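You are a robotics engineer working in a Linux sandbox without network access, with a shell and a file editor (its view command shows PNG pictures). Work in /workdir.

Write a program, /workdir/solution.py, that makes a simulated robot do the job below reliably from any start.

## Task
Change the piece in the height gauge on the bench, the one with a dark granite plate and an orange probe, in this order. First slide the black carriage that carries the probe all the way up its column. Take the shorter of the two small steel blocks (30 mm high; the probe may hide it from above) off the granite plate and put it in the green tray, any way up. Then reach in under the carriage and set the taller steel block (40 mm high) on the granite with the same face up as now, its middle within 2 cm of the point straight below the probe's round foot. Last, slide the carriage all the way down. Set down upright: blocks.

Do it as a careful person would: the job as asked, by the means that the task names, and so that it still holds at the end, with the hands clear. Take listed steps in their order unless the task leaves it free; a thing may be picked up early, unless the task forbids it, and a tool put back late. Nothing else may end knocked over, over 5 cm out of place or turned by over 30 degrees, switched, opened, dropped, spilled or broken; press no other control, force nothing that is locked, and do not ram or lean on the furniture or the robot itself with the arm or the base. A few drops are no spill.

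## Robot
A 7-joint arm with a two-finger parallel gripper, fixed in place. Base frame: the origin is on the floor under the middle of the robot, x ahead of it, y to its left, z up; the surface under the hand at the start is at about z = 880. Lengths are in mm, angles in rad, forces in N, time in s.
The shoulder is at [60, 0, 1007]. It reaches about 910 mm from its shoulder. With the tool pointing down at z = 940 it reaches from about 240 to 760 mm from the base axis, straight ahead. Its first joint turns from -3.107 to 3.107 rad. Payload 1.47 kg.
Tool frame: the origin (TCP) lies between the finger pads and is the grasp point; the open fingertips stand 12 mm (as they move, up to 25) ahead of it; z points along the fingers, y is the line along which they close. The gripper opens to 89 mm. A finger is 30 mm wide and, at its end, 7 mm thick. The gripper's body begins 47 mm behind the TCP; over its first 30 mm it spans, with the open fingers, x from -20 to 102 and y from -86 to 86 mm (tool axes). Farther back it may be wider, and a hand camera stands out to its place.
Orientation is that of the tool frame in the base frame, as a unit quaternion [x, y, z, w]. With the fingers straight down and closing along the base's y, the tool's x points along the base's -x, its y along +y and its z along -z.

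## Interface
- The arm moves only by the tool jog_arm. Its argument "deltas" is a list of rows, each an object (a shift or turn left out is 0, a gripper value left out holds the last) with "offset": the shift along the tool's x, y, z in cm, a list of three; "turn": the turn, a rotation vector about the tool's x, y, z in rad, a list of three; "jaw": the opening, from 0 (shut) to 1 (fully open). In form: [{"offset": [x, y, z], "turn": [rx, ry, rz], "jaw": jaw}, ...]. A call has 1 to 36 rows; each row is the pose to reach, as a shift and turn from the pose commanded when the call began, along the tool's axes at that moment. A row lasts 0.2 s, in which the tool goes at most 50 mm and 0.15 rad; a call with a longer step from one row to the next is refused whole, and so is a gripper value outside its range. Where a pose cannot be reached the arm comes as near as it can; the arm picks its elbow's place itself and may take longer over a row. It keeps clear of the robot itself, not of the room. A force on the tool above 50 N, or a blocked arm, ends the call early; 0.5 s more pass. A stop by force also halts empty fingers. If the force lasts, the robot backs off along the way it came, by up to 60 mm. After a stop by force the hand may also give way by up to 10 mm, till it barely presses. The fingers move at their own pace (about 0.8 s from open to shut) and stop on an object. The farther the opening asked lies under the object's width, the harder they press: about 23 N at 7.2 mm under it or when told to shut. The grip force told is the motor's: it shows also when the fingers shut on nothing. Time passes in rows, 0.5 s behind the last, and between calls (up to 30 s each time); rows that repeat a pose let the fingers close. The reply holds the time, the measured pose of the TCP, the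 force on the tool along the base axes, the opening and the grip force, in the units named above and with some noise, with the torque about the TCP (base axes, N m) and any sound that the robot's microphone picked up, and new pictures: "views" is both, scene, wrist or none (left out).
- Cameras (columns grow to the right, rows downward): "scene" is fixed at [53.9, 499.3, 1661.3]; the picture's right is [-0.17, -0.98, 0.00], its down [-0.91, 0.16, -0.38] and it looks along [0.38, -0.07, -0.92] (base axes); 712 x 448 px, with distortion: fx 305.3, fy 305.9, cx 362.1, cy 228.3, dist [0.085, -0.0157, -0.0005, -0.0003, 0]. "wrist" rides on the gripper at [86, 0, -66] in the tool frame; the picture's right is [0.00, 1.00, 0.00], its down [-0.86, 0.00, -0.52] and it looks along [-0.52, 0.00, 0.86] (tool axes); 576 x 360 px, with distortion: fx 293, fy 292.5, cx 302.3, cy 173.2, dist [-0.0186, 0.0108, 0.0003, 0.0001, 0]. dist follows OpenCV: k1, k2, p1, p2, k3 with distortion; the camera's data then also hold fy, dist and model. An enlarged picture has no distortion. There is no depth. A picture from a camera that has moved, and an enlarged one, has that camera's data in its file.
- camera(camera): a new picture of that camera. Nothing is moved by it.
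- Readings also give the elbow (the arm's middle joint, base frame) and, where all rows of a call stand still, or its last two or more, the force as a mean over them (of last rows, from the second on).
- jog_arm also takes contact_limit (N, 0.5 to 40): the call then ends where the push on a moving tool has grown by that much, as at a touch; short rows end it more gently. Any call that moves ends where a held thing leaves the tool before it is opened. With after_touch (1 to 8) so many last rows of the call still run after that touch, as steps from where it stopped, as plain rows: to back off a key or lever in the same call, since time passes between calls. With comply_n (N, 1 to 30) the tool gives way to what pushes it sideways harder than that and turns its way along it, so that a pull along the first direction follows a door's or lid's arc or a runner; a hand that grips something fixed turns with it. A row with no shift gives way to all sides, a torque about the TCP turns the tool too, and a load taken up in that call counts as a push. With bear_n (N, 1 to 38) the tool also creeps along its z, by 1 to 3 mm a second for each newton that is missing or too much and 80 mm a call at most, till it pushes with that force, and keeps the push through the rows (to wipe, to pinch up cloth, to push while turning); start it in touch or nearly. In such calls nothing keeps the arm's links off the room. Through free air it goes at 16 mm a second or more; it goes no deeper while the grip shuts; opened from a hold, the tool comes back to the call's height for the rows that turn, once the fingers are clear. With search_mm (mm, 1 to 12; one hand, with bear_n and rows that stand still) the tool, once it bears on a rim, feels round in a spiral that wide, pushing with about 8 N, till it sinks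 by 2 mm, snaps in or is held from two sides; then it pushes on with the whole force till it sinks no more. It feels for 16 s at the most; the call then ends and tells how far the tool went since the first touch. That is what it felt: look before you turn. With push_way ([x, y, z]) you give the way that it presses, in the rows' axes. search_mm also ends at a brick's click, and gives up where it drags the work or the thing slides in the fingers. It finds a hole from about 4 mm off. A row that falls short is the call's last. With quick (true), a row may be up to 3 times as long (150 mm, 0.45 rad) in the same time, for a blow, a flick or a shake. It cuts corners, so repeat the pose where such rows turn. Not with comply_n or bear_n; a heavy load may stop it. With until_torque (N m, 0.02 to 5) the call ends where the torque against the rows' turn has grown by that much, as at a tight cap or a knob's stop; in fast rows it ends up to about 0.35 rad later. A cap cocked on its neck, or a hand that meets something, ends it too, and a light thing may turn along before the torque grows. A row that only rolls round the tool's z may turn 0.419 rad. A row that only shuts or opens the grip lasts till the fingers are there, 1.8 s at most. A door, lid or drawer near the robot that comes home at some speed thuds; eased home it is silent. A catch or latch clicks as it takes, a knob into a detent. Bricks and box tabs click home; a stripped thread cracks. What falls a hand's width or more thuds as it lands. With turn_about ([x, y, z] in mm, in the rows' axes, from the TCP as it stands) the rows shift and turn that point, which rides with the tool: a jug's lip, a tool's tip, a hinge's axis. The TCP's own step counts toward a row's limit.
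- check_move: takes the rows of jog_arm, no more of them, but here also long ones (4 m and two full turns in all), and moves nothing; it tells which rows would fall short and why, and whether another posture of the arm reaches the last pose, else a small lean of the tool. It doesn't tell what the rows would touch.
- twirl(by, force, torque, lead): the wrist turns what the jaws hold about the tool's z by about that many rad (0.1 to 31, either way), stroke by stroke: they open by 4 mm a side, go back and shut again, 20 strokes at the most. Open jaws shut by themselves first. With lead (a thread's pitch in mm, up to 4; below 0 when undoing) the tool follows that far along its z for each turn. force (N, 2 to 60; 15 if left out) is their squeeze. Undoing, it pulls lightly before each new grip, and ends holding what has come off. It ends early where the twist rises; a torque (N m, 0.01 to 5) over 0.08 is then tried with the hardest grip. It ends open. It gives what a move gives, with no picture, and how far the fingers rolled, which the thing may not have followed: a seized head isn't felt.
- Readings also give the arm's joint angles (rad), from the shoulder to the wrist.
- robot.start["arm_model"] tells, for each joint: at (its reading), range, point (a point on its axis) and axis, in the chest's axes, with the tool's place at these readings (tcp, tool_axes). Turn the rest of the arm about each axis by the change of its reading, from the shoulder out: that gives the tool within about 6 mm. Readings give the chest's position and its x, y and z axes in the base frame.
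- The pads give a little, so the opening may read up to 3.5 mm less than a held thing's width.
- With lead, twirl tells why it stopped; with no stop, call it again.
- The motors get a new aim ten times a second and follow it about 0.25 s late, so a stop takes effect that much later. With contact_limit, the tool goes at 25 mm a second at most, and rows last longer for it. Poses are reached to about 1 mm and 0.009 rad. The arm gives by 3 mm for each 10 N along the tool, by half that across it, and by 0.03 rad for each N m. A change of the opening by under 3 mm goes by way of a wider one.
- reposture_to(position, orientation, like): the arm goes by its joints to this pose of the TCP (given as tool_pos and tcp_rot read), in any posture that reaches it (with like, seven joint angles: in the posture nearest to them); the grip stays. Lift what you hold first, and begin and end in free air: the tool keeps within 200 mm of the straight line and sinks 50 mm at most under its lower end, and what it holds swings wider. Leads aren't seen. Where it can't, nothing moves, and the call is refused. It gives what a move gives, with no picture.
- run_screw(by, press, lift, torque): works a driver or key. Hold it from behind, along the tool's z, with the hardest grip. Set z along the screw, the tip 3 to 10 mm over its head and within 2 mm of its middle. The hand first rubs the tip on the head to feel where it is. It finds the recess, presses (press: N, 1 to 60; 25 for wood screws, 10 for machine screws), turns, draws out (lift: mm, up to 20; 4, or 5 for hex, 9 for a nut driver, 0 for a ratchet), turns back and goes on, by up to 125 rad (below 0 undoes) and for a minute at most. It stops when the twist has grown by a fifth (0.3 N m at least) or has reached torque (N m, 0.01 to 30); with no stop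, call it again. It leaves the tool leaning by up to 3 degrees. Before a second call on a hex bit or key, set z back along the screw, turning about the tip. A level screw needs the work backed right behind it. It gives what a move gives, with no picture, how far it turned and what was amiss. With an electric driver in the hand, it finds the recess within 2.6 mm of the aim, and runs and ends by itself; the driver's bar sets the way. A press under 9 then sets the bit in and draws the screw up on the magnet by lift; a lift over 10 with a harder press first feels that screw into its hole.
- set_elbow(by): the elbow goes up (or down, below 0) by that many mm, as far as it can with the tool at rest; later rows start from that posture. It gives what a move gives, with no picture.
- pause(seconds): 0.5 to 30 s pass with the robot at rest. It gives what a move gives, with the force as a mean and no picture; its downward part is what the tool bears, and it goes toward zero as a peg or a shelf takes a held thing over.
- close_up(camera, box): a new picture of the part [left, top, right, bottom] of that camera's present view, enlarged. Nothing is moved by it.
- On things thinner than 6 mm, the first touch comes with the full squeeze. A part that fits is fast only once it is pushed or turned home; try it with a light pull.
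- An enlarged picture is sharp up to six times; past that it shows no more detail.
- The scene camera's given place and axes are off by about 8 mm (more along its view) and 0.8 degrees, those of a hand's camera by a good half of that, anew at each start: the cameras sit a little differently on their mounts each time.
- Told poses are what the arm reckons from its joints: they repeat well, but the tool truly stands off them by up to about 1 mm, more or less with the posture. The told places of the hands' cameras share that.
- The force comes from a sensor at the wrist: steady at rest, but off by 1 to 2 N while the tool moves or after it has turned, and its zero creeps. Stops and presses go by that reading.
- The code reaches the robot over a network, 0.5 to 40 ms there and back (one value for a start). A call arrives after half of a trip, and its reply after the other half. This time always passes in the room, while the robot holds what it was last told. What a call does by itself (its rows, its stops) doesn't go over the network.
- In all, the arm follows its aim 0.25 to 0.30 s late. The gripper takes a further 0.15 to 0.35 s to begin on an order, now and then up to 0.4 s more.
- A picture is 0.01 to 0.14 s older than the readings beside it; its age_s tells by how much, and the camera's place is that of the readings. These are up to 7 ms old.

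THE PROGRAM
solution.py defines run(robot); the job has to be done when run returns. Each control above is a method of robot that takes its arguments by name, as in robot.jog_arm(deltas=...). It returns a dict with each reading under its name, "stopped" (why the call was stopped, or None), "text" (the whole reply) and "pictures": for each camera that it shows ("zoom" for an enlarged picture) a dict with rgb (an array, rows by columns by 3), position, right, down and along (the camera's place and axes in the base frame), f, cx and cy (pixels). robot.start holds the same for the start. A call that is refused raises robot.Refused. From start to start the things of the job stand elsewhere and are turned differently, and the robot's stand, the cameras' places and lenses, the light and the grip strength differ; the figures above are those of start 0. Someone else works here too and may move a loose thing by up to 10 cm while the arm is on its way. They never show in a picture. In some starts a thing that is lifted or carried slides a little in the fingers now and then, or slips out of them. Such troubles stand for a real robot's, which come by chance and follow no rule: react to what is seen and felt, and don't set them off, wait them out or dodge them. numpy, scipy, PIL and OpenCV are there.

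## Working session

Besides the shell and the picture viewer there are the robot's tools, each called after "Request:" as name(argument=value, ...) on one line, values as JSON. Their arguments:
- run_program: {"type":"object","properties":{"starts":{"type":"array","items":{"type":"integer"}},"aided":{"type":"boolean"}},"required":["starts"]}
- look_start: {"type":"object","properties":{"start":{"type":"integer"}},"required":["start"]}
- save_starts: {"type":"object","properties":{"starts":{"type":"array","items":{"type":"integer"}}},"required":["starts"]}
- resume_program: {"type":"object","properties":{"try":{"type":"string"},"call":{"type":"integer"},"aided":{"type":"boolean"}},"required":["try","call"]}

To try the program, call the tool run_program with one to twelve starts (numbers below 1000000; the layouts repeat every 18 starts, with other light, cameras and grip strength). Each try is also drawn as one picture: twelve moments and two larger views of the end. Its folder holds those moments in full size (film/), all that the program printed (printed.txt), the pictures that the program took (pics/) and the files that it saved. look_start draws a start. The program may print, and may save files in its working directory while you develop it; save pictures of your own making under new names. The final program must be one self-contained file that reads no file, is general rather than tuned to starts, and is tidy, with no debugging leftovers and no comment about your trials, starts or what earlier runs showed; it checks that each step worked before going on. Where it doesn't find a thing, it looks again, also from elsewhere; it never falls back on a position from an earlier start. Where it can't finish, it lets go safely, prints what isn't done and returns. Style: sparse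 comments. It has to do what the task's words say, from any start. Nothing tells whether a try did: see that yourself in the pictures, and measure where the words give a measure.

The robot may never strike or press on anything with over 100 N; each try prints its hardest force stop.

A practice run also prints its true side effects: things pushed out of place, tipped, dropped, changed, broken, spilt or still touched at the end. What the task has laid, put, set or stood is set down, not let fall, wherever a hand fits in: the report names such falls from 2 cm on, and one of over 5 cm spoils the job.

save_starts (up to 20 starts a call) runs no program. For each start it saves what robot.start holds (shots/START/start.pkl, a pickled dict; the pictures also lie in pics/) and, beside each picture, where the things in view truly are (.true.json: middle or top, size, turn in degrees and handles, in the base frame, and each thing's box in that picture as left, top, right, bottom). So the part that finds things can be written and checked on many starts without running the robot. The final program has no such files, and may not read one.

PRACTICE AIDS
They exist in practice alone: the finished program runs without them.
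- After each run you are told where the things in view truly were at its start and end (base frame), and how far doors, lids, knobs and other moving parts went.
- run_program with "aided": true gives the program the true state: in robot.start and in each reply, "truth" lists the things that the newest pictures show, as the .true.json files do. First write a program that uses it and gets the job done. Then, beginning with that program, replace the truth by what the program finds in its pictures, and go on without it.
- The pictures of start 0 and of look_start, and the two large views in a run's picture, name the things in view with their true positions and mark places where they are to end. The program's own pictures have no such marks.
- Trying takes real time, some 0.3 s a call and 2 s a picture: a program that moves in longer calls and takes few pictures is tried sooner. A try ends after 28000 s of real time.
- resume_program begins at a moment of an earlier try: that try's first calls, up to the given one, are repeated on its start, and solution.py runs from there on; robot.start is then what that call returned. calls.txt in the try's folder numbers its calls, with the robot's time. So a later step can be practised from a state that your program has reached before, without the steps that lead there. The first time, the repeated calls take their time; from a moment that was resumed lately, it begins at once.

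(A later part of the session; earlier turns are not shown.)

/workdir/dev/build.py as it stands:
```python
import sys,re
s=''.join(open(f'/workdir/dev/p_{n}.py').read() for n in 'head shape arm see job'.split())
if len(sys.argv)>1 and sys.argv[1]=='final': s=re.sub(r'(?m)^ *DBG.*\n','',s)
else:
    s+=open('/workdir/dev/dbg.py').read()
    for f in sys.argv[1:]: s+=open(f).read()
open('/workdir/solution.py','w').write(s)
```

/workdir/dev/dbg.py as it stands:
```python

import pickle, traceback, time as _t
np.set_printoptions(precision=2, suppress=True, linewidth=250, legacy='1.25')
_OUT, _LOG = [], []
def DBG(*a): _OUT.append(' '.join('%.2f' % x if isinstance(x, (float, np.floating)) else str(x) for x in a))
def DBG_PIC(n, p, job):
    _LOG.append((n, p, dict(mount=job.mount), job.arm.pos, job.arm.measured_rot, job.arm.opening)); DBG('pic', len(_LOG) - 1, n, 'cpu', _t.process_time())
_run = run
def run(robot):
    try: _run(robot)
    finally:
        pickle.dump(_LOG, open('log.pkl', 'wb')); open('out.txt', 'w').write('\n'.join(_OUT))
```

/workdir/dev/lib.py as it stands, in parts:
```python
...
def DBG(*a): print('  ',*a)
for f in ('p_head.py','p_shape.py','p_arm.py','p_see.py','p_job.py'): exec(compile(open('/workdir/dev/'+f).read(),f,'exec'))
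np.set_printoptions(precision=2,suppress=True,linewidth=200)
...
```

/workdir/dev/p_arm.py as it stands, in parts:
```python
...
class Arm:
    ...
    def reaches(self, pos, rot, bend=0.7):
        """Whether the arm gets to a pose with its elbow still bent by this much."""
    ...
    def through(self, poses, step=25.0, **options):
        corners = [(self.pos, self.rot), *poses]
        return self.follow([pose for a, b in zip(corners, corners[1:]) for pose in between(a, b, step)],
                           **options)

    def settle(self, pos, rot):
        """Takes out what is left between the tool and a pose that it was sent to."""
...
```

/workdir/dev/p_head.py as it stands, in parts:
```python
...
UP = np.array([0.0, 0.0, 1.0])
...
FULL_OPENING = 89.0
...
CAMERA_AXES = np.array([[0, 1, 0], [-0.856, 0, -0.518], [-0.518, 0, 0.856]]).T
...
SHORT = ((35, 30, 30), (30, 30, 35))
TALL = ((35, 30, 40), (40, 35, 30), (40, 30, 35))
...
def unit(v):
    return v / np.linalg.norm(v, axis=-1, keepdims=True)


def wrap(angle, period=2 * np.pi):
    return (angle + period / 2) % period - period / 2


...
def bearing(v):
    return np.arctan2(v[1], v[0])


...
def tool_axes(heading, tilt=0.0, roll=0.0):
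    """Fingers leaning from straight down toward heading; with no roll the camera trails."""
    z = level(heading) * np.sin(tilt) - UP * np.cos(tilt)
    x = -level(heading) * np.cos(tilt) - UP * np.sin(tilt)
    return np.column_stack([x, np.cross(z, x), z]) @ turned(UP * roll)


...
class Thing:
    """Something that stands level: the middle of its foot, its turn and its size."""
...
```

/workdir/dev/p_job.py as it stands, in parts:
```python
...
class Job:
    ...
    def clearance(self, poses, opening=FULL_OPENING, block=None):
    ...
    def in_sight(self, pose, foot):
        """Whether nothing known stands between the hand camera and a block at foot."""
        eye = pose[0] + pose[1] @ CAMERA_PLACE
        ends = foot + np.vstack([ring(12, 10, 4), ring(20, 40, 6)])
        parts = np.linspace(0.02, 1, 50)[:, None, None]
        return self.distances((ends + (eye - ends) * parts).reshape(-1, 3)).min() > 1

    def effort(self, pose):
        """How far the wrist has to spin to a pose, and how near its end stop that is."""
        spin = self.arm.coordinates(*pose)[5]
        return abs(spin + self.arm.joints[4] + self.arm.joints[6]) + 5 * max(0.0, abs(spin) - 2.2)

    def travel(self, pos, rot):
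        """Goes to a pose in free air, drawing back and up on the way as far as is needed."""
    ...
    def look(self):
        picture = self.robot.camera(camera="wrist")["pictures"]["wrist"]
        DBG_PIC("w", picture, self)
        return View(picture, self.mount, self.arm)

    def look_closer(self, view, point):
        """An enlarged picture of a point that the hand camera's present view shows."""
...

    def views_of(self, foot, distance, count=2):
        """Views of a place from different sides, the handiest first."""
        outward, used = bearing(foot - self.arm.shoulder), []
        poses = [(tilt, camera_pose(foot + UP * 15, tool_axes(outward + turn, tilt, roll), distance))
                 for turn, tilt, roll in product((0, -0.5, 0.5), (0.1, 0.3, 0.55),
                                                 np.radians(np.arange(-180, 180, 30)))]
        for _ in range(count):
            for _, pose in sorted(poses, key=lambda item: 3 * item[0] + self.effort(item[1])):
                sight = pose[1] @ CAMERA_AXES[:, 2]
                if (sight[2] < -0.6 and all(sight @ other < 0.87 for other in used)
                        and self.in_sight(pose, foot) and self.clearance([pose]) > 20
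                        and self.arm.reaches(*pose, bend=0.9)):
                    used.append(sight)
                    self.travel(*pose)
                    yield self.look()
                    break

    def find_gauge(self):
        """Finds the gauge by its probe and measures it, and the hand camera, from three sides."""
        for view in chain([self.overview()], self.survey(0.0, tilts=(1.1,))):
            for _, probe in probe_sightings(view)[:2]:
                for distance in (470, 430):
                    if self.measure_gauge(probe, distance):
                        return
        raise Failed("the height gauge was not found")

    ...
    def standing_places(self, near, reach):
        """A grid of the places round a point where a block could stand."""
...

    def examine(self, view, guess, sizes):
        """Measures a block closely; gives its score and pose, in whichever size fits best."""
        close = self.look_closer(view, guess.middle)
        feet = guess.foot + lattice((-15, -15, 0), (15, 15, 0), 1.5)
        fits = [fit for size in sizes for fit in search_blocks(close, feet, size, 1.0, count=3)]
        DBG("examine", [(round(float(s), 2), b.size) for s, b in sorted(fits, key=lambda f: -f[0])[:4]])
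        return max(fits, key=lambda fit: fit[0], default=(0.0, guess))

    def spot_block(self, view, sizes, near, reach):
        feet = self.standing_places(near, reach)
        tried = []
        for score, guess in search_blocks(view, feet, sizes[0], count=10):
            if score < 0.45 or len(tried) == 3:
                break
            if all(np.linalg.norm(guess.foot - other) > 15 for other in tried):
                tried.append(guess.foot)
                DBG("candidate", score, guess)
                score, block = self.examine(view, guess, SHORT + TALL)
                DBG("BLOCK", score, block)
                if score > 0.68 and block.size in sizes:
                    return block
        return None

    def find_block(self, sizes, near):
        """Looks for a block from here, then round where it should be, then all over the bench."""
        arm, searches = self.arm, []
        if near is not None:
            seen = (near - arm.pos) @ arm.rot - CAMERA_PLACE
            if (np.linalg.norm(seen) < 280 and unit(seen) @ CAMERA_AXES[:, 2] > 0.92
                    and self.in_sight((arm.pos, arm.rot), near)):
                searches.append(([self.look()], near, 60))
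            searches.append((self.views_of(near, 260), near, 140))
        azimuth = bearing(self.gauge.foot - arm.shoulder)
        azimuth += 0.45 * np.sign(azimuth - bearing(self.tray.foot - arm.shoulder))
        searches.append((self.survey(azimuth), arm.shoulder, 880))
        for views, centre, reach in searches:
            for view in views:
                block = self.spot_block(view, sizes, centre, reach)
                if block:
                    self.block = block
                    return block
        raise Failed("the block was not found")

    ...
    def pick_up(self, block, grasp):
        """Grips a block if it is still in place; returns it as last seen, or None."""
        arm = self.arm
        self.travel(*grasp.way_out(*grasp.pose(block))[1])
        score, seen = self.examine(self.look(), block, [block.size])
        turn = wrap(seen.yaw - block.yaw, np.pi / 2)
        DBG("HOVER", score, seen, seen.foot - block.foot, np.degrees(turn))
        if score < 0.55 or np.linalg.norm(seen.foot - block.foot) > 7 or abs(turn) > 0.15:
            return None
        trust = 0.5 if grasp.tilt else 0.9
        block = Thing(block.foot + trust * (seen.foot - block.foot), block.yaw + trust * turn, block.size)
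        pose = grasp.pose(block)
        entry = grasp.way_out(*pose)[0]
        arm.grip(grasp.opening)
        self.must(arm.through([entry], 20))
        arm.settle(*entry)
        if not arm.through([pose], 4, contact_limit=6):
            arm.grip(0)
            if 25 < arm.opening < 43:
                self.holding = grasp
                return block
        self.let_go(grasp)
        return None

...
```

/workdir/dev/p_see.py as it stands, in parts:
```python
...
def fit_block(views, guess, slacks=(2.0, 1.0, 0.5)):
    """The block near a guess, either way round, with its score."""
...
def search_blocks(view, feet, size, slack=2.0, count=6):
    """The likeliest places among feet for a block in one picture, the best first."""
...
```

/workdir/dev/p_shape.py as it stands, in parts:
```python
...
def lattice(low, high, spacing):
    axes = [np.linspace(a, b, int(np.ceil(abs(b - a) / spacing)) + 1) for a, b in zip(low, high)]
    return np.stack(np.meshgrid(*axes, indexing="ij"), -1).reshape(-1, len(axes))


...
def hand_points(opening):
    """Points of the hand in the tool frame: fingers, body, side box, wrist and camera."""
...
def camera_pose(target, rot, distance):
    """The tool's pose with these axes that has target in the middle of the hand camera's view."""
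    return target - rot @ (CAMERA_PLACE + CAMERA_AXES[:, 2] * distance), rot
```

View /workdir/pics/t1.png

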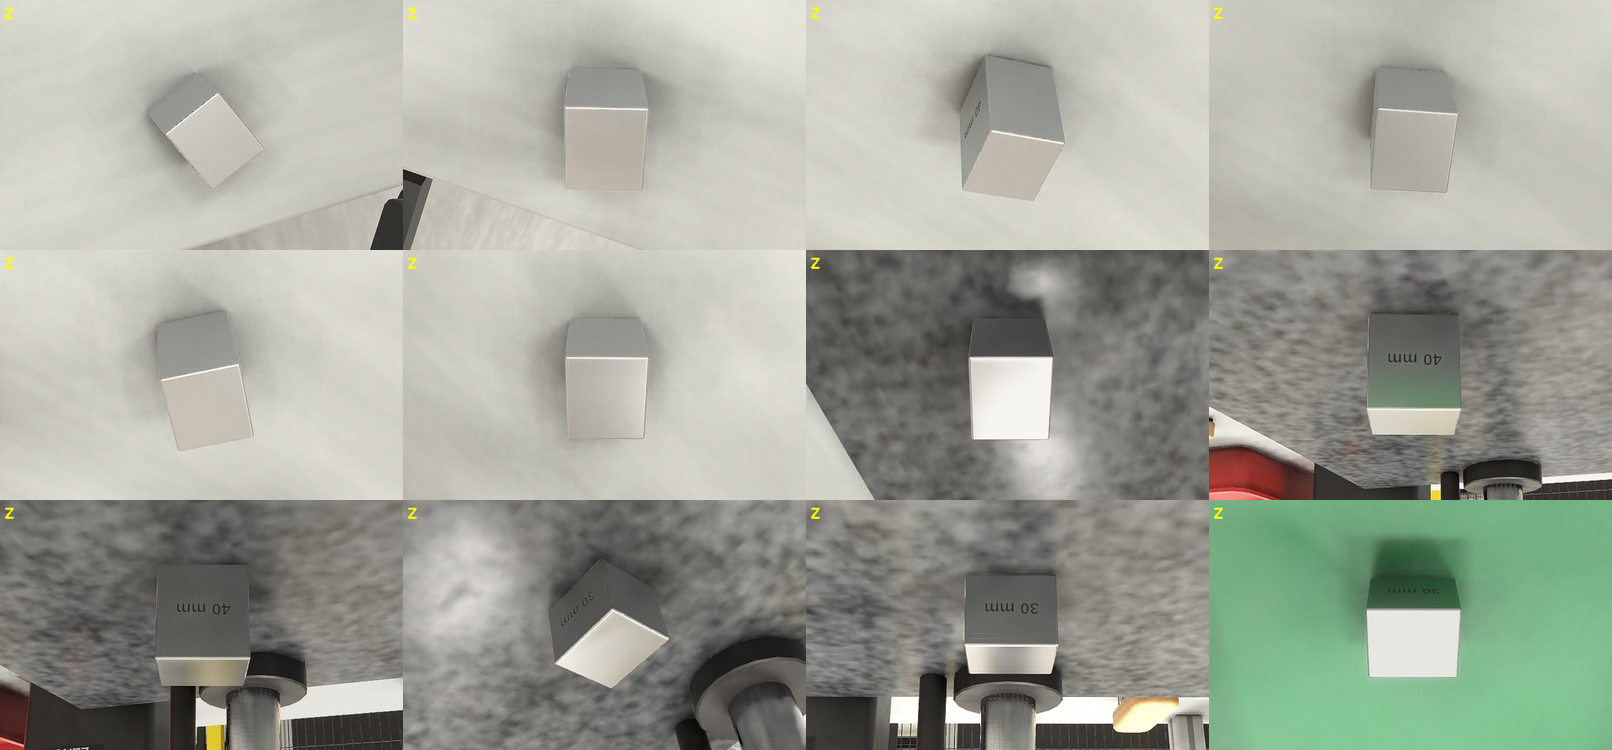

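View /workdir/pics/t.png

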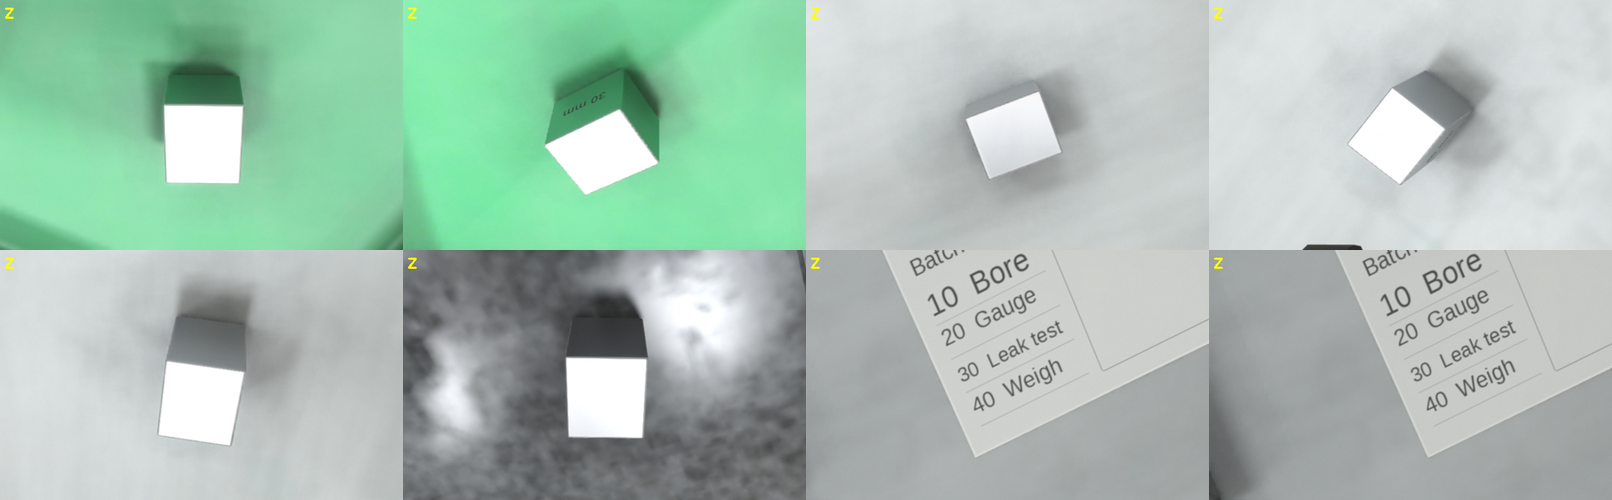

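```bash
cd /workdir/dev && python3 - <<'E'
s=open('p_job.py').read()
old=s[s.index("    def views_of("):s.index("    def find_gauge(")]
new='''    def views_of(self, foot, distance, count=2, used=()):
        """Views of a place from different sides, the handiest first."""
        outward, hand = bearing(foot - self.arm.shoulder), hand_points(FULL_OPENING)
        poses = [(tilt, camera_pose(foot + UP * 15, tool_axes(outward + turn, tilt, roll), distance))
                 for turn, tilt, roll in product((0, -0.5, 0.5), (0.1, 0.3, 0.55),
                                                 np.radians(np.arange(-180, 180, 30)))]
        for _ in range(count):
            for _, pose in sorted(poses, key=lambda item: 3 * item[0] + self.effort(item[1])):
                sight = pose[1] @ CAMERA_AXES[:, 2]
                if (all(sight @ other < 0.8 for other in used)
                        and pose[0][2] + (hand @ pose[1][2]).min() > self.bench + 110
                        and self.in_sight(pose, foot) and self.clearance([pose]) > 20
                        and self.arm.reaches(*pose, bend=0.9)):
                    used = (*used, sight)
                    self.travel(*pose)
                    yield self.look()
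                    break

'''
s=s.replace(old,new)
old=s[s.index("    def examine("):s.index("    def find_block(")]
new='''    def examine(self, view, guess, sizes):
        """Looks closely at a block; gives scores and poses for each size, the best first."""
        close = self.look_closer(view, guess.middle)
        feet = guess.foot + lattice((-15, -15, 0), (15, 15, 0), 1.5)
        fits = [fit for size in sizes for fit in search_blocks(close, feet, size, 1.0, count=3)]
        return sorted(fits, key=lambda fit: -fit[0]) or [(0.0, guess)]

    def identify(self, view, guess):
        """The block that two views from different sides agree on, or None."""
        fits = others = self.examine(view, guess, SHORT + TALL)
        if fits[0][0] < 0.65:
            DBG("rejected", fits[0][0])
            return None
        for other in self.views_of(guess.foot, 260, 1, [unit(guess.middle - view.place)]):
            others = self.examine(other, fits[0][1], SHORT + TALL)
        agreed = []
        for (score, a), (other_score, b) in product(fits, others):
            turn = wrap(b.yaw - a.yaw, np.pi / 2 if a.size[0] == a.size[1] else np.pi)
            if a.size == b.size:
                agreed.append(((score + other_score - abs(turn)) / 2 - np.linalg.norm(a.foot - b.foot) / 60,
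                               Thing((a.foot + b.foot) / 2, a.yaw + turn / 2, a.size)))
        score, block = max(agreed, key=lambda fit: fit[0], default=(0.0, None))
        DBG("BLOCK", score, block, others is fits, {size: round(max([s for s, b in agreed if b.size == size], default=0), 2) for size in SHORT + TALL}.values())
        return block if score > 0.6 else None

    def spot_block(self, view, sizes, near, reach):
        feet, tried = self.standing_places(near, reach), []
        for score, guess in search_blocks(view, feet, sizes[0], count=10):
            if score < 0.45 or len(tried) == 3:
                break
            if all(np.linalg.norm(guess.foot - other) > 15 for other in tried):
                tried.append(guess.foot)
                DBG("candidate", score, guess)
                if np.linalg.norm(view.tool_pos - self.arm.pos) > 2:
                    self.travel(view.tool_pos, view.tool_rot)
                block = self.identify(view, guess)
                if block and block.size in sizes:
                    return block
        return None

'''
s=s.replace(old,new)
s=s.replace("score, seen = self.examine(self.look(), block, [block.size])","score, seen = self.examine(self.look(), block, [block.size])[0]")
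s=s.replace("""        arm.settle(*entry)
        if not arm.through([pose], 4, contact_limit=6):""","""        arm.settle(*entry)
        score, seen = fit_block([self.look()], block, (1.0, 0.5))
        DBG("ENTRY", score, seen.foot - block.foot, grasp.tilt)
        if not arm.through([pose], 4, contact_limit=6):""")
open('p_job.py','w').write(s)
s=open('dbg.py').read()
s=s.replace("def DBG(*a)","Thing.__repr__ = lambda t: 'T(%.1f %.1f %.1f %.0fd %s)' % (*t.foot, np.degrees(t.yaw), 'x'.join('%d' % k for k in t.size))\nGrasp.__repr__ = lambda g: 'G(turn %.0f tilt %.0f b%d h%d o%d)' % (np.degrees(g.turn), np.degrees(g.tilt), g.behind, g.height, g.opening)\ndef DBG(*a)")
open('dbg.py','w').write(s)
E
python3 build.py
cat > /workdir/dev/ev.sh <<'E'
#!/bin/bash
# usage: ev.sh run_prefix pattern
for d in /workdir/runs/$1*; do echo "== $(basename $d)"; grep -E "$2" $d/out.txt | sed 's/q \[[^]]*\]//; s/contact_limit/cl/; s/dict_values//; s/; the commanded.*//' | tr -s ' ' | cut -c1-${3:-150}; done
E
chmod +x ev.sh
```

```text
(no output)
```

Request:
run_program(starts=[0,2,3,5,7,9,10,17])

```text
start 0: the program ran to its end; ended at 205 s after 126 calls; force stops 0; side effects: none; picture: runs/007_start0/film.png
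truly, at the start (base frame, mm): probe carriage middle [593.0, 596.0, 1107.0], slid to 40.0 (shut 0.0, open 90.0); setting block middle [570.0, 555.0, 945.0], turned 32.0 degrees; parts tray middle [177.0, 389.0, 905.0], turned -45.0 degrees; setting block middle [373.0, 270.0, 900.0], turned 147.0 degrees; probe spot top [551.0, 552.0, 930.0], turned -45.0 degrees
truly, at the end (base frame, mm): probe carriage middle [593.0, 596.0, 1057.0], slid to 90.0 (shut 0.0, open 90.0); setting block middle [176.0, 384.0, 899.0], turned 31.0 degrees; parts tray middle [177.0, 389.0, 905.0], turned -45.0 degrees; setting block middle [551.0, 550.0, 950.0], turned 112.0 degrees; probe spot top [551.0, 552.0, 930.0], turned -45.0 degrees; probe plunger middle [551.0, 552.0, 992.0], slid to 40.0 (shut 0.0, open 60.0); right swing clamp of pallet twenty-three middle [491.0, 841.0, 1134.0], turned to 0.0 degrees (shut 0.0, open 95.0); calibration pallet middle [250.0, 710.0, 953.0], turned -45.0 degrees; zero button middle [786.0, 553.0, 985.0], slid to -0.0 (shut 0.0, open 3.0); parts brush middle [643.0, 813.0, 897.0], turned 43.0 degrees; fixture pallet middle [478.0, 938.0, 1065.0], turned -45.0 degrees; rubber stamp middle [764.0, 382.0, 919.0], turned -45.0 degrees; cast housing middle [497.0, 957.0, 1102.0], turned -27.0 degrees; route card middle [633.0, 202.0, 880.0], turned -42.0 degrees
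truly, parts that move: probe carriage slides from 0 (shut) to 90 (open) mm: 40 at the start, -0 to 90 on the way, 90 at the end; probe plunger slides from 0 (shut) to 60 (open) mm: -0 at the start, -0 to 40 on the way, 40 at the end; right swing clamp of pallet twenty-three turns from 0 (shut) to 95 (open) degrees: 0 at the start, 0 to 0 on the way, 0 at the end; zero button slides from 0 (shut) to 3 (open) mm: -0 at the start, -0 to -0 on the way, -0 at the end; spray bottle trigger turns from 0 (shut) to 20 (open) degrees: -0 at the start, -0 to -0 on the way, -0 at the end; left swing clamp of pallet twenty-three turns from 0 (shut) to 95 (open) degrees: 0 at the start, 0 to 0 on the way, 0 at the end
Done: short block in the tray, tall block under the probe, carriage down.

start 2: the program ran to its end; ended at 201 s after 123 calls; force stops 0; side effects: none; picture: runs/007_start2/film.png
truly, at the start (base frame, mm): probe carriage middle [596.0, -522.0, 1107.0], slid to 40.0 (shut 0.0, open 90.0); setting block middle [552.0, -481.0, 945.0], turned -135.0 degrees; parts tray middle [344.0, -148.0, 905.0], turned -48.0 degrees; setting block middle [149.0, -267.0, 900.0], turned -60.0 degrees; probe spot top [552.0, -481.0, 930.0], turned -135.0 degrees; probe plunger middle [552.0, -481.0, 1002.0], slid to -0.0 (shut 0.0, open 60.0)
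truly, at the end (base frame, mm): probe carriage middle [596.0, -522.0, 1057.0], slid to 90.0 (shut 0.0, open 90.0); setting block middle [345.0, -144.0, 899.0], turned -135.0 degrees; parts tray middle [344.0, -148.0, 905.0], turned -48.0 degrees; setting block middle [552.0, -480.0, 950.0], turned -70.0 degrees; probe spot top [552.0, -481.0, 930.0], turned -135.0 degrees; probe plunger middle [552.0, -481.0, 992.0], slid to 40.0 (shut 0.0, open 60.0); right swing clamp of pallet twenty-three middle [841.0, -420.0, 1134.0], turned to 0.0 degrees (shut 0.0, open 95.0); calibration pallet middle [710.0, -179.0, 953.0], turned -135.0 degrees; zero button middle [553.0, -715.0, 985.0], slid to -0.0 (shut 0.0, open 3.0); parts brush middle [813.0, -573.0, 897.0], turned -47.0 degrees; fixture pallet middle [938.0, -407.0, 1065.0], turned -135.0 degrees; cast housing middle [957.0, -426.0, 1102.0], turned -117.0 degrees; rubber stamp middle [382.0, -693.0, 919.0], turned -135.0 degrees
truly, parts that move: probe carriage slides from 0 (shut) to 90 (open) mm: 40 at the start, -0 to 90 on the way, 90 at the end; probe plunger slides from 0 (shut) to 60 (open) mm: -0 at the start, -0 to 40 on the way, 40 at the end; right swing clamp of pallet twenty-three turns from 0 (shut) to 95 (open) degrees: 0 at the start, 0 to 0 on the way, 0 at the end; zero button slides from 0 (shut) to 3 (open) mm: -0 at the start, -0 to -0 on the way, -0 at the end; left swing clamp of pallet twenty-three turns from 0 (shut) to 95 (open) degrees: 0 at the start, 0 to 0 on the way, 0 at the end; spray bottle trigger turns from 0 (shut) to 20 (open) degrees: -0 at the start, -0 to -0 on the way, -0 at the end
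Done: short block in the tray, tall block under the probe, carriage down.

start 3: the program ran to its end; ended at 259 s after 152 calls; force stops 0; side effects: none; picture: runs/007_start3/film.png
truly, at the start (base frame, mm): probe carriage middle [593.0, 526.0, 1107.0], slid to 40.0 (shut 0.0, open 90.0); setting block middle [551.0, 481.0, 945.0], turned -45.0 degrees; parts tray middle [161.0, 289.0, 905.0], turned 49.0 degrees; setting block middle [558.0, 36.0, 900.0], turned 168.0 degrees; probe spot top [551.0, 481.0, 930.0], turned -45.0 degrees
truly, at the end (base frame, mm): probe carriage middle [593.0, 526.0, 1057.0], slid to 89.9 (shut 0.0, open 90.0); setting block middle [160.0, 290.0, 899.0], turned -35.0 degrees; parts tray middle [160.0, 288.0, 905.0], turned 49.0 degrees; setting block middle [552.0, 481.0, 950.0], turned -161.0 degrees; probe spot top [551.0, 481.0, 930.0], turned -45.0 degrees; probe plunger middle [551.0, 481.0, 992.0], slid to 39.9 (shut 0.0, open 60.0); right swing clamp of pallet twenty-three middle [491.0, 771.0, 1134.0], turned to 0.0 degrees (shut 0.0, open 95.0); calibration pallet middle [250.0, 639.0, 953.0], turned -45.0 degrees; zero button middle [786.0, 482.0, 985.0], slid to -0.0 (shut 0.0, open 3.0); parts brush middle [643.0, 743.0, 897.0], turned 43.0 degrees; fixture pallet middle [478.0, 867.0, 1065.0], turned -45.0 degrees; cast housing middle [497.0, 886.0, 1102.0], turned -27.0 degrees; rubber stamp middle [764.0, 311.0, 919.0], turned -45.0 degrees
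truly, parts that move: probe carriage slides from 0 (shut) to 90 (open) mm: 40 at the start, -0 to 90 on the way, 89.9 at the end; probe plunger slides from 0 (shut) to 60 (open) mm: -0 at the start, -0 to 40 on the way, 39.9 at the end; right swing clamp of pallet twenty-three turns from 0 (shut) to 95 (open) degrees: 0 at the start, 0 to 0 on the way, 0 at the end; spray bottle trigger turns from 0 (shut) to 20 (open) degrees: -0 at the start, -0 to -0 on the way, -0 at the end; zero button slides from 0 (shut) to 3 (open) mm: -0 at the start, -0 to -0 on the way, -0 at the end
Done: short block in the tray, tall block under the probe, carriage down.

start 5: the program ran to its end; ended at 183 s after 129 calls; force stops 0; side effects: setting block tipped; comparator carriage was not taken as far as it goes; picture: runs/007_start5/film.png
truly, at the start (base frame, mm): probe carriage middle [593.0, 596.0, 1107.0], slid to 40.0 (shut 0.0, open 90.0); setting block middle [532.0, 549.0, 945.0], turned 72.0 degrees; parts tray middle [177.0, 389.0, 905.0], turned -45.0 degrees; setting block middle [423.0, 129.0, 900.0], turned -46.0 degrees; probe spot top [551.0, 552.0, 930.0], turned -45.0 degrees
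truly, at the end (base frame, mm): probe carriage middle [593.0, 596.0, 1147.0], slid to -0.0 (shut 0.0, open 90.0); setting block middle [180.0, 389.0, 899.0], turned 69.0 degrees; parts tray middle [177.0, 389.0, 905.0], turned -45.0 degrees; setting block middle [513.0, 128.0, 897.0], turned 66.0 degrees; probe spot top [551.0, 552.0, 930.0], turned -45.0 degrees; route card middle [633.0, 202.0, 880.0], turned -42.0 degrees; sponge middle [749.0, 85.0, 896.0]; ink pad middle [848.0, 255.0, 888.0], turned -45.0 degrees; rubber stamp middle [764.0, 382.0, 919.0], turned -45.0 degrees; probe plunger middle [551.0, 552.0, 1042.0], slid to -0.0 (shut 0.0, open 60.0)
truly, parts that move: probe carriage slides from 0 (shut) to 90 (open) mm: 40 at the start, -0 to 40 on the way, -0 at the end; probe plunger slides from 0 (shut) to 60 (open) mm: -0 at the start, -0 to -0 on the way, -0 at the end; right swing clamp of pallet twenty-three turns from 0 (shut) to 95 (open) degrees: 0 at the start, 0 to 0 on the way, 0 at the end; zero button slides from 0 (shut) to 3 (open) mm: -0 at the start, -0 to -0 on the way, -0 at the end; spray bottle trigger turns from 0 (shut) to 20 (open) degrees: -0 at the start, -0 to -0 on the way, -0 at the end
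Could not set the tall block under the probe: the tall block lies on its side
Could not set the tall block under the probe: the tall block lies on its side
Could not set the tall block under the probe: the tall block lies on its side
Not done: set the tall block under the probe; slide the carriage down

start 7: the program ran to its end; ended at 506 s after 408 calls; force stops 0; side effects: comparator carriage was not taken as far as it goes; picture: runs/007_start7/film.png
truly, at the start (base frame, mm): probe carriage middle [526.0, -664.0, 1107.0], slid to 40.0 (shut 0.0, open 90.0); setting block middle [485.0, -641.0, 945.0], turned -62.0 degrees; parts tray middle [318.0, -247.0, 905.0], turned -135.0 degrees; setting block middle [125.0, -595.0, 900.0], turned -28.0 degrees; probe spot top [481.0, -622.0, 930.0], turned -135.0 degrees
truly, at the end (base frame, mm): probe carriage middle [526.0, -664.0, 1147.0], slid to -0.0 (shut 0.0, open 90.0); setting block middle [485.0, -641.0, 945.0], turned -62.0 degrees; parts tray middle [318.0, -247.0, 905.0], turned -135.0 degrees; setting block middle [322.0, -245.0, 904.0], turned -28.0 degrees; probe spot top [481.0, -622.0, 930.0], turned -135.0 degrees
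truly, parts that move: probe carriage slides from 0 (shut) to 90 (open) mm: 40 at the start, -0 to 40.1 on the way, -0 at the end; probe plunger slides from 0 (shut) to 60 (open) mm: -0 at the start, -0 to -0 on the way, -0 at the end; right swing clamp of pallet twenty-three turns from 0 (shut) to 95 (open) degrees: 0 at the start, 0 to 0 on the way, 0 at the end; zero button slides from 0 (shut) to 3 (open) mm: -0 at the start, -0 to -0 on the way, -0 at the end; left swing clamp of pallet twenty-three turns from 0 (shut) to 95 (open) degrees: 0 at the start, 0 to 0 on the way, 0 at the end; spray bottle trigger turns from 0 (shut) to 20 (open) degrees: -0 at the start, -0 to -0 on the way, -0 at the end
Could not set the tall block under the probe: the block was not found
Could not set the tall block under the probe: the block was not found
Could not set the tall block under the probe: the block was not found
Not done: set the tall block under the probe; slide the carriage down

start 9: the program ran to its end; ended at 207 s after 125 calls; force stops 0; side effects: none; picture: runs/007_start9/film.png
truly, at the start (base frame, mm): probe carriage middle [664.0, 525.0, 1107.0], slid to 40.0 (shut 0.0, open 90.0); setting block middle [622.0, 481.0, 945.0], turned -45.0 degrees; parts tray middle [247.0, 318.0, 905.0], turned -45.0 degrees; setting block middle [528.0, 188.0, 900.0], turned -170.0 degrees; probe spot top [622.0, 481.0, 930.0], turned -45.0 degrees
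truly, at the end (base frame, mm): probe carriage middle [664.0, 525.0, 1057.0], slid to 90.0 (shut 0.0, open 90.0); setting block middle [246.0, 318.0, 899.0], turned -45.0 degrees; parts tray middle [247.0, 318.0, 905.0], turned -45.0 degrees; setting block middle [621.0, 482.0, 950.0], turned -165.0 degrees; probe spot top [622.0, 481.0, 930.0], turned -45.0 degrees; probe plunger middle [622.0, 481.0, 992.0], slid to 40.0 (shut 0.0, open 60.0); right swing clamp of pallet twenty-three middle [562.0, 770.0, 1134.0], turned to 0.0 degrees (shut 0.0, open 95.0); calibration pallet middle [321.0, 639.0, 953.0], turned -45.0 degrees; zero button middle [857.0, 482.0, 985.0], slid to -0.0 (shut 0.0, open 3.0); parts brush middle [714.0, 742.0, 897.0], turned 43.0 degrees; fixture pallet middle [549.0, 867.0, 1065.0], turned -45.0 degrees; rubber stamp middle [834.0, 311.0, 919.0], turned -45.0 degrees; cast housing middle [568.0, 886.0, 1102.0], turned -27.0 degrees
truly, parts that move: probe carriage slides from 0 (shut) to 90 (open) mm: 40 at the start, -0 to 90 on the way, 90 at the end; probe plunger slides from 0 (shut) to 60 (open) mm: -0 at the start, -0 to 40 on the way, 40 at the end; right swing clamp of pallet twenty-three turns from 0 (shut) to 95 (open) degrees: 0 at the start, 0 to 0 on the way, 0 at the end; zero button slides from 0 (shut) to 3 (open) mm: -0 at the start, -0 to -0 on the way, -0 at the end; spray bottle trigger turns from 0 (shut) to 20 (open) degrees: -0 at the start, -0 to -0 on the way, -0 at the end; left swing clamp of pallet twenty-three turns from 0 (shut) to 95 (open) degrees: 0 at the start, 0 to 0 on the way, 0 at the end
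Done: short block in the tray, tall block under the probe, carriage down.

start 10: the program ran to its end; ended at 233 s after 141 calls; force stops 0; side effects: none; picture: runs/007_start10/film.png
truly, at the start (base frame, mm): probe carriage middle [664.0, 525.0, 1107.0], slid to 40.0 (shut 0.0, open 90.0); setting block middle [639.0, 479.0, 945.0], turned 23.0 degrees; parts tray middle [247.0, 318.0, 905.0], turned -45.0 degrees; setting block middle [459.0, 284.0, 900.0], turned 180.0 degrees; probe spot top [622.0, 481.0, 930.0], turned -45.0 degrees
truly, at the end (base frame, mm): probe carriage middle [664.0, 525.0, 1057.0], slid to 90.0 (shut 0.0, open 90.0); setting block middle [254.0, 318.0, 899.0], turned 0.0 degrees; parts tray middle [247.0, 318.0, 905.0], turned -45.0 degrees; setting block middle [622.0, 481.0, 950.0], turned -164.0 degrees; probe spot top [622.0, 481.0, 930.0], turned -45.0 degrees; probe plunger middle [622.0, 481.0, 992.0], slid to 40.0 (shut 0.0, open 60.0); right swing clamp of pallet twenty-three middle [562.0, 770.0, 1134.0], turned to 0.0 degrees (shut 0.0, open 95.0); calibration pallet middle [321.0, 639.0, 953.0], turned -45.0 degrees; zero button middle [857.0, 482.0, 985.0], slid to -0.0 (shut 0.0, open 3.0); parts brush middle [714.0, 742.0, 897.0], turned 43.0 degrees; fixture pallet middle [549.0, 867.0, 1065.0], turned -45.0 degrees; rubber stamp middle [834.0, 311.0, 919.0], turned -45.0 degrees; cast housing middle [568.0, 886.0, 1102.0], turned -27.0 degrees
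truly, parts that move: probe carriage slides from 0 (shut) to 90 (open) mm: 40 at the start, -0 to 90 on the way, 90 at the end; probe plunger slides from 0 (shut) to 60 (open) mm: -0 at the start, -0 to 40 on the way, 40 at the end; right swing clamp of pallet twenty-three turns from 0 (shut) to 95 (open) degrees: 0 at the start, 0 to 0 on the way, 0 at the end; zero button slides from 0 (shut) to 3 (open) mm: -0 at the start, -0 to -0 on the way, -0 at the end; spray bottle trigger turns from 0 (shut) to 20 (open) degrees: -0 at the start, -0 to -0 on the way, -0 at the end; left swing clamp of pallet twenty-three turns from 0 (shut) to 95 (open) degrees: 0 at the start, 0 to 0 on the way, 0 at the end
Done: short block in the tray, tall block under the probe, carriage down.

start 17: the program ran to its end; ended at 222 s after 140 calls; force stops 0; side effects: none; picture: runs/007_start17/film.png
truly, at the start (base frame, mm): probe carriage middle [452.0, 667.0, 1107.0], slid to 40.0 (shut 0.0, open 90.0); setting block middle [418.0, 636.0, 945.0], turned -176.0 degrees; parts tray middle [27.0, 447.0, 905.0], turned 47.0 degrees; setting block middle [280.0, 250.0, 900.0], turned -19.0 degrees; probe spot top [410.0, 622.0, 930.0], turned -45.0 degrees
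truly, at the end (base frame, mm): probe carriage middle [452.0, 667.0, 1057.0], slid to 90.0 (shut 0.0, open 90.0); setting block middle [29.0, 449.0, 899.0], turned -176.0 degrees; parts tray middle [27.0, 447.0, 905.0], turned 47.0 degrees; setting block middle [408.0, 623.0, 950.0], turned -55.0 degrees; probe spot top [410.0, 622.0, 930.0], turned -45.0 degrees; probe plunger middle [410.0, 622.0, 992.0], slid to 40.0 (shut 0.0, open 60.0); right swing clamp of pallet twenty-three middle [349.0, 912.0, 1134.0], turned to 0.0 degrees (shut 0.0, open 95.0); calibration pallet middle [108.0, 780.0, 953.0], turned -45.0 degrees; zero button middle [644.0, 624.0, 985.0], slid to -0.0 (shut 0.0, open 3.0); parts brush middle [502.0, 884.0, 897.0], turned 43.0 degrees; fixture pallet middle [337.0, 1009.0, 1065.0], turned -45.0 degrees; cast housing middle [355.0, 1028.0, 1102.0], turned -27.0 degrees; rubber stamp middle [622.0, 453.0, 919.0], turned -45.0 degrees
truly, parts that move: probe carriage slides from 0 (shut) to 90 (open) mm: 40 at the start, -0 to 90 on the way, 90 at the end; probe plunger slides from 0 (shut) to 60 (open) mm: -0 at the start, -0 to 40 on the way, 40 at the end; zero button slides from 0 (shut) to 3 (open) mm: -0 at the start, -0 to -0 on the way, -0 at the end; spray bottle trigger turns from 0 (shut) to 20 (open) degrees: -0 at the start, -0 to -0 on the way, -0 at the end; left swing clamp of pallet twenty-three turns from 0 (shut) to 95 (open) degrees: 0 at the start, 0 to 0 on the way, 0 at the end; right swing clamp of pallet twenty-three turns from 0 (shut) to 95 (open) degrees: 0 at the start, 0 to 0 on the way, 0 at the end
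Done: short block in the tray, tall block under the probe, carriage down.
```

```bash
cd /workdir/dev && ./ev.sh 007_start7 'STEP|BLOCK|cand|reject|GRASP|pic|GAUGE' | head -60; ./ev.sh 007_start5 'STEP|BLOCK|left the|GRASP|ENTRY|HOVER|grip 0' 
```

```text
== 007_start7
STEP find the gauge
pic 0 w cpu 0.54
pic 1 w cpu 0.57
pic 2 w cpu 0.60
GAUGE 0.51 T(479.5 -620.2 936.7 -45d 0x0x0) 44.46
STEP find the tray
pic 3 w cpu 1.30
STEP slide the carriage up
pic 4 w cpu 1.43
pic 5 w cpu 1.50
STEP put the short block in the tray
pic 6 w cpu 1.61
candidate 0.67 T(485.8 -638.1 936.7 115d 35x30x30)
pic 7 z cpu 2.01
pic 8 w cpu 2.49
pic 9 z cpu 2.51
BLOCK 0.62 T(483.5 -638.9 936.7 115d 35x30x30) False ([0.62, 0.39, 0.2, 0.51, -0.25])
GRASP G(turn 180 tilt 42 b32 h33 o54) 7.00
pic 10 w cpu 4.09
pic 11 z cpu 4.10
pic 12 w cpu 4.19
candidate 0.57 T(518.1 -628.9 936.7 31d 35x30x30)
pic 13 z cpu 4.39
rejected 0.49
candidate 0.48 T(504.8 -606.3 936.7 30d 35x30x30)
pic 14 z cpu 4.67
rejected 0.55
pic 15 w cpu 5.02
candidate 0.60 T(485.8 -635.3 936.7 112d 35x30x30)
pic 16 z cpu 5.43
pic 17 w cpu 5.88
pic 18 z cpu 5.89
BLOCK 0.64 T(483.5 -638.6 936.7 116d 35x30x30) False ([0.64, 0.32, 0.19, 0.52, 0.31])
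GRASP G(turn 180 tilt 42 b32 h33 o54) 7.00
pic 19 w cpu 7.50
pic 20 z cpu 7.51
pic 21 w cpu 7.60
candidate 0.57 T(518.2 -630.3 936.7 28d 35x30x30)
pic 22 z cpu 7.78
rejected 0.46
candidate 0.51 T(481.5 -632.0 936.7 116d 35x30x30)
pic 23 z cpu 8.02
rejected 0.58
candidate 0.47 T(504.9 -607.3 936.7 31d 35x30x30)
pic 24 z cpu 8.29
rejected 0.52
pic 25 w cpu 8.60
candidate 0.60 T(484.9 -635.3 936.7 112d 35x30x30)
pic 26 z cpu 8.99
pic 27 w cpu 9.38
pic 28 z cpu 9.39
BLOCK 0.51 T(481.9 -638.2 936.7 207d 40x35x30) False ([-0.13, 0.28, 0.17, 0.51, 0.34])
candidate 0.51 T(617.9 -586.0 936.7 45d 35x30x30)
pic 29 z cpu 9.72
rejected 0.59
candidate 0.51 T(555.0 -715.7 936.7 100d 35x30x30)
pic 30 z cpu 9.97
rejected 0.54
pic 31 w cpu 10.37
== 007_start5
STEP find the gauge
STEP find the tray
STEP slide the carriage up
grip 0 17.70 [ 546.5 658.2 1115.2] [0.5 0.4 1.8]
STEP put the short block in the tray
BLOCK 0.84 T(531.3 547.2 931.9 74d 35x30x30) False ([0.84, 0.5, 0.34, 0.62, 0.42])
GRASP G(turn 0 tilt 42 b13 h33 o54) 7.00
HOVER 0.87 T(531.3 547.1 931.9 72d 35x30x30) [ 0. -0.17 0. ] -1.67
ENTRY 0.69 [0. 0. 0.] 0.73
grip 0 29.90 [527. 534.4 965.2] [0. 0.4 0.1]
BLOCK 0.88 T(452.5 451.1 931.9 74d 35x30x30) False ([0.88, 0.56, 0.4, 0.63, 0.48])
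GRASP G(turn 180 tilt 0 b0 h29 o54) 7.00
HOVER 0.88 T(452.7 451.1 931.9 254d 35x30x30) [0.17 0. 0. ] 0.18
ENTRY 0.86 [0. 1. 0.] 0.00
grip 0 29.90 [452.4 450.8 960.9] [-0.1 0.6 0.2]
jog 11 {} [270.9 431.4 981.5] err [91.12 44.43 0.2 ] 0.01 F [-2. 2.6 1.6] 0.00 stopped in row 9: the held thing left the tool
BLOCK 0.81 T(422.1 126.8 881.9 136d 35x30x40) False ([0.75, 0.69, 0.81, 0.59, 0.68])
BLOCK 0.80 T(358.7 454.4 931.9 69d 35x30x30) False ([0.8, 0.63, 0.56, 0.6, 0.6])
GRASP G(turn 180 tilt 0 b0 h29 o54) 7.00
HOVER 0.92 T(359.3 455.8 931.9 70d 35x30x30) [0.67 1.33 0. ] 0.99
ENTRY 0.82 [-0.33 0.67 0. ] 0.00
grip 0 29.90 [359.6 455.7 960.2] [-0.5 -0.1 0. ]
BLOCK 0.87 T(179.5 387.7 885.9 70d 35x30x30) False ([0.87, 0.61, 0.61, 0.59, 0.66])
STEP set the tall block under the probe
BLOCK 0.81 T(422.6 126.8 881.9 133d 35x30x40) False ([0.75, 0.69, 0.81, 0.6, 0.72])
GRASP G(turn 0 tilt 0 b0 h29 o54) 7.00
HOVER 0.83 T(422.3 127.9 881.9 134d 35x30x40) [-0.33 1.17 0. ] 1.15
ENTRY 0.82 [-0.33 -0.83 0. ] 0.00
grip 0 29.90 [422.4 127.9 910.8] [ 0.4 -0.2 0.8]
jog 15 {} [444.4 185. 991.5] err [ -8.44 -265.51 0.2 ] 0.31 F [-2.3 -0.2 -1.9] 0.00 stopped in row 9: the held thing left the tool
BLOCK 0.75 T(512.5 126.4 881.9 28d 40x30x35) False ([0.59, 0.56, 0.66, 0.58, 0.75])
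STEP set the tall block under the probe
BLOCK 0.84 T(512.0 125.7 881.9 203d 40x30x35) False ([0.73, 0.52, 0.65, 0.67, 0.84])
STEP set the tall block under the probe
BLOCK 0.82 T(512.2 125.7 881.9 24d 40x30x35) False ([0.71, 0.49, 0.66, 0.68, 0.82])
```

```bash
cd /workdir/dev && for s in 0 2 3 9 10 17; do ./ev.sh 007_start$s 'BLOCK|left the|ENTRY|reject|grip 0 0|elbow' 120; done
```

```text
== 007_start0
BLOCK 0.86 T(571.2 554.2 929.9 31d 35x30x30) False ([0.86, 0.52, 0.42, 0.54, 0.38])
ENTRY 0.83 [2.5 0.17 0. ] 0.73
BLOCK 0.87 T(459.9 455.2 929.9 31d 35x30x30) False ([0.87, 0.64, 0.5, 0.56, 0.46])
ENTRY 0.89 [ 0.17 -1.17 0. ] 0.00
BLOCK 0.91 T(177.5 383.8 883.9 30d 35x30x30) False ([0.91, 0.7, 0.58, 0.73, 0.64])
BLOCK 0.87 T(374.3 269.4 879.9 147d 35x30x40) False ([0.64, 0.59, 0.87, 0.49, 0.57])
ENTRY 0.83 [0.83 0. 0. ] 0.00
BLOCK 0.89 T(455.8 452.5 929.9 112d 35x30x40) False ([0.42, 0.38, 0.89, 0.44, 0.55])
ENTRY 0.85 [-1.67 1.33 0. ] 0.73
BLOCK 0.86 T(554.4 549.2 929.9 112d 35x30x40) False ([0.44, 0.51, 0.86, 0.24, 0.23])
== 007_start2
BLOCK 0.84 T(551.5 -480.7 929.7 45d 35x30x30) False ([0.84, 0.67, 0.29, 0.21, 0.59])
ENTRY 0.84 [ 1.5 -1.83 0. ] 0.73
BLOCK 0.85 T(454.4 -381.0 929.7 46d 35x30x30) False ([0.85, 0.51, 0.46, 0.73, 0.2])
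ENTRY 0.88 [0. 0.17 0. ] 0.00
BLOCK 0.87 T(345.3 -143.1 883.7 44d 35x30x30) False ([0.87, 0.65, 0.62, 0.46, 0.57])
elbow [-156.1 -188.9 1088. ]
BLOCK 0.88 T(148.6 -266.2 879.7 119d 35x30x40) False ([0.67, 0.64, 0.88, -0.2, 0.58])
ENTRY 0.92 [0.33 0. 0. ] 0.00
BLOCK 0.90 T(452.7 -382.9 929.7 110d 35x30x40) False ([0.61, 0.65, 0.9, -0.22, 0.65])
ENTRY 0.85 [ 2.67 -1.5 0. ] 0.73
BLOCK 0.83 T(552.6 -481.4 929.7 110d 35x30x40) False ([0.45, 0.6, 0.83, 0.32, 0.57])
== 007_start3
BLOCK 0.79 T(552.5 480.7 932.2 135d 35x30x30) False ([0.79, 0.57, 0.28, 0.25, 0.5])
ENTRY 0.83 [0.83 0.17 0. ] 0.73
BLOCK 0.85 T(453.5 384.1 932.2 136d 35x30x30) False ([0.85, 0.37, 0.45, 0.71, 0.24])
ENTRY 0.86 [0. 0. 0.] 0.00
jog 12 {} [269.2 353.9 981.8] err [109.68 65.45 0.21] 0.00 F [-1.1 2.6 2. ] 0.00 stopped in row 10: the held thing left 
BLOCK 0.55 T(323.2 353.0 882.2 35d 40x35x30) False ([0.52, 0.49, 0.31, 0.55, 0.38])
BLOCK 0.80 T(559.0 35.9 882.2 169d 35x30x40) False ([0.65, 0.66, 0.8, 0.44, 0.7])
BLOCK 0.84 T(326.1 355.0 882.2 126d 35x30x30) True ([0.84, 0.78, 0.8, 0.76, 0.68])
ENTRY 0.55 [ 0.5 -0.17 0. ] 0.00
BLOCK 0.85 T(161.7 289.9 886.2 146d 35x30x30) False ([0.85, 0.71, 0.62, 0.67, 0.58])
BLOCK 0.79 T(558.9 35.8 882.2 169d 35x30x40) False ([0.65, 0.67, 0.79, 0.46, 0.65])
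ENTRY 0.84 [0. 0.5 0. ] 0.00
BLOCK 0.84 T(454.6 382.8 932.2 19d 35x30x40) False ([0.6, 0.51, 0.84, -0.22, 0.6])
ENTRY 0.89 [-0.17 0.5 0. ] 0.73
BLOCK 0.81 T(554.5 481.6 932.2 199d 35x30x40) False ([0.36, 0.55, 0.81, 0.32, 0.49])
== 007_start9
BLOCK 0.81 T(623.3 481.7 930.7 135d 35x30x30) False ([0.81, 0.6, 0.38, 0.49, 0.52])
ENTRY 0.81 [-1.33 0.17 0. ] 0.73
BLOCK 0.88 T(523.3 383.0 930.7 135d 35x30x30) False ([0.88, 0.53, 0.49, 0.74, -0.2])
ENTRY 0.88 [-0.33 0.33 0. ] 0.00
BLOCK 0.88 T(246.3 319.0 884.7 135d 35x30x30) False ([0.88, 0.64, 0.63, 0.67, 0.61])
BLOCK 0.81 T(527.7 188.7 880.7 11d 35x30x40) False ([0.6, 0.59, 0.81, 0.43, 0.53])
ENTRY 0.87 [-0.17 0.17 0. ] 0.00
BLOCK 0.91 T(526.0 383.3 930.7 15d 35x30x40) False ([0.6, 0.63, 0.91, -0.21, 0.67])
ENTRY 0.89 [3.17 0.67 0. ] 0.73
BLOCK 0.83 T(623.8 482.8 930.7 15d 35x30x40) False ([0.39, 0.5, 0.83, -0.07, 0.39])
== 007_start10
BLOCK 0.86 T(640.4 478.6 928.2 23d 35x30x30) False ([0.86, 0.55, 0.37, 0.59, 0.56])
ENTRY -0.21 [1. 1.33 0. ] 0.73
BLOCK 0.79 T(626.1 408.7 928.2 -2d 35x30x30) False ([0.79, 0.56, 0.54, 0.51, 0.59])
ENTRY 0.84 [0.5 2.33 0. ] 0.73
BLOCK 0.86 T(525.4 378.7 928.2 -0d 35x30x30) False ([0.86, 0.63, 0.43, 0.49, 0.37])
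ENTRY 0.84 [-0.17 0.17 0. ] 0.00
BLOCK 0.91 T(253.8 316.8 882.2 181d 35x30x30) False ([0.91, 0.67, 0.7, 0.71, 0.75])
BLOCK 0.66 T(458.6 281.2 878.2 179d 35x30x40) False ([0.65, 0.54, 0.66, -0.09, 0.52])
ENTRY 0.72 [ 0. -0.17 0. ] 0.00
BLOCK 0.92 T(526.4 380.6 928.2 15d 35x30x40) False ([0.69, 0.64, 0.92, 0.61, 0.71])
ENTRY 0.88 [3.67 2.33 0. ] 0.73
BLOCK 0.86 T(625.0 479.9 928.2 17d 35x30x40) False ([0.48, 0.59, 0.86, 0.36, 0.56])
== 007_start17
BLOCK 0.86 T(417.3 637.4 930.2 4d 35x30x30) False ([0.86, 0.67, 0.43, 0.54, 0.42])
ENTRY 0.86 [-1. -1.83 0. ] 0.73
BLOCK 0.85 T(308.2 525.3 930.2 4d 35x30x30) False ([0.85, 0.45, 0.45, 0.7, 0.41])
ENTRY 0.80 [0. 0. 0.] 0.00
BLOCK 0.91 T(28.1 448.9 884.2 4d 35x30x30) False ([0.91, 0.65, 0.68, 0.65, 0.66])
BLOCK 0.83 T(279.4 250.6 880.2 161d 35x30x40) False ([0.68, 0.61, 0.83, 0.47, 0.57])
elbow [ 328. -111.2 1074.9]
ENTRY 0.87 [-0.17 0.17 0. ] 0.00
jog 13 {} [286.9 281.4 989.4] err [ -23.07 -242.83 -0.22] 0.57 F [-2.7 1.7 -0.9] 0.00 stopped in row 8: the held thing l
BLOCK 0.85 T(279.2 251.9 880.2 -18d 35x30x40) False ([0.55, 0.55, 0.85, 0.44, 0.59])
ENTRY 0.88 [-0.83 -0.17 0. ] 0.00
BLOCK 0.86 T(309.9 525.4 930.2 124d 35x30x40) False ([0.5, 0.57, 0.86, 0.36, 0.68])
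ENTRY 0.86 [-0.5 1.33 0. ] 0.73
BLOCK 0.82 T(407.2 623.9 930.2 125d 35x30x40) False ([0.37, 0.4, 0.82, 0.1, 0.04])
```

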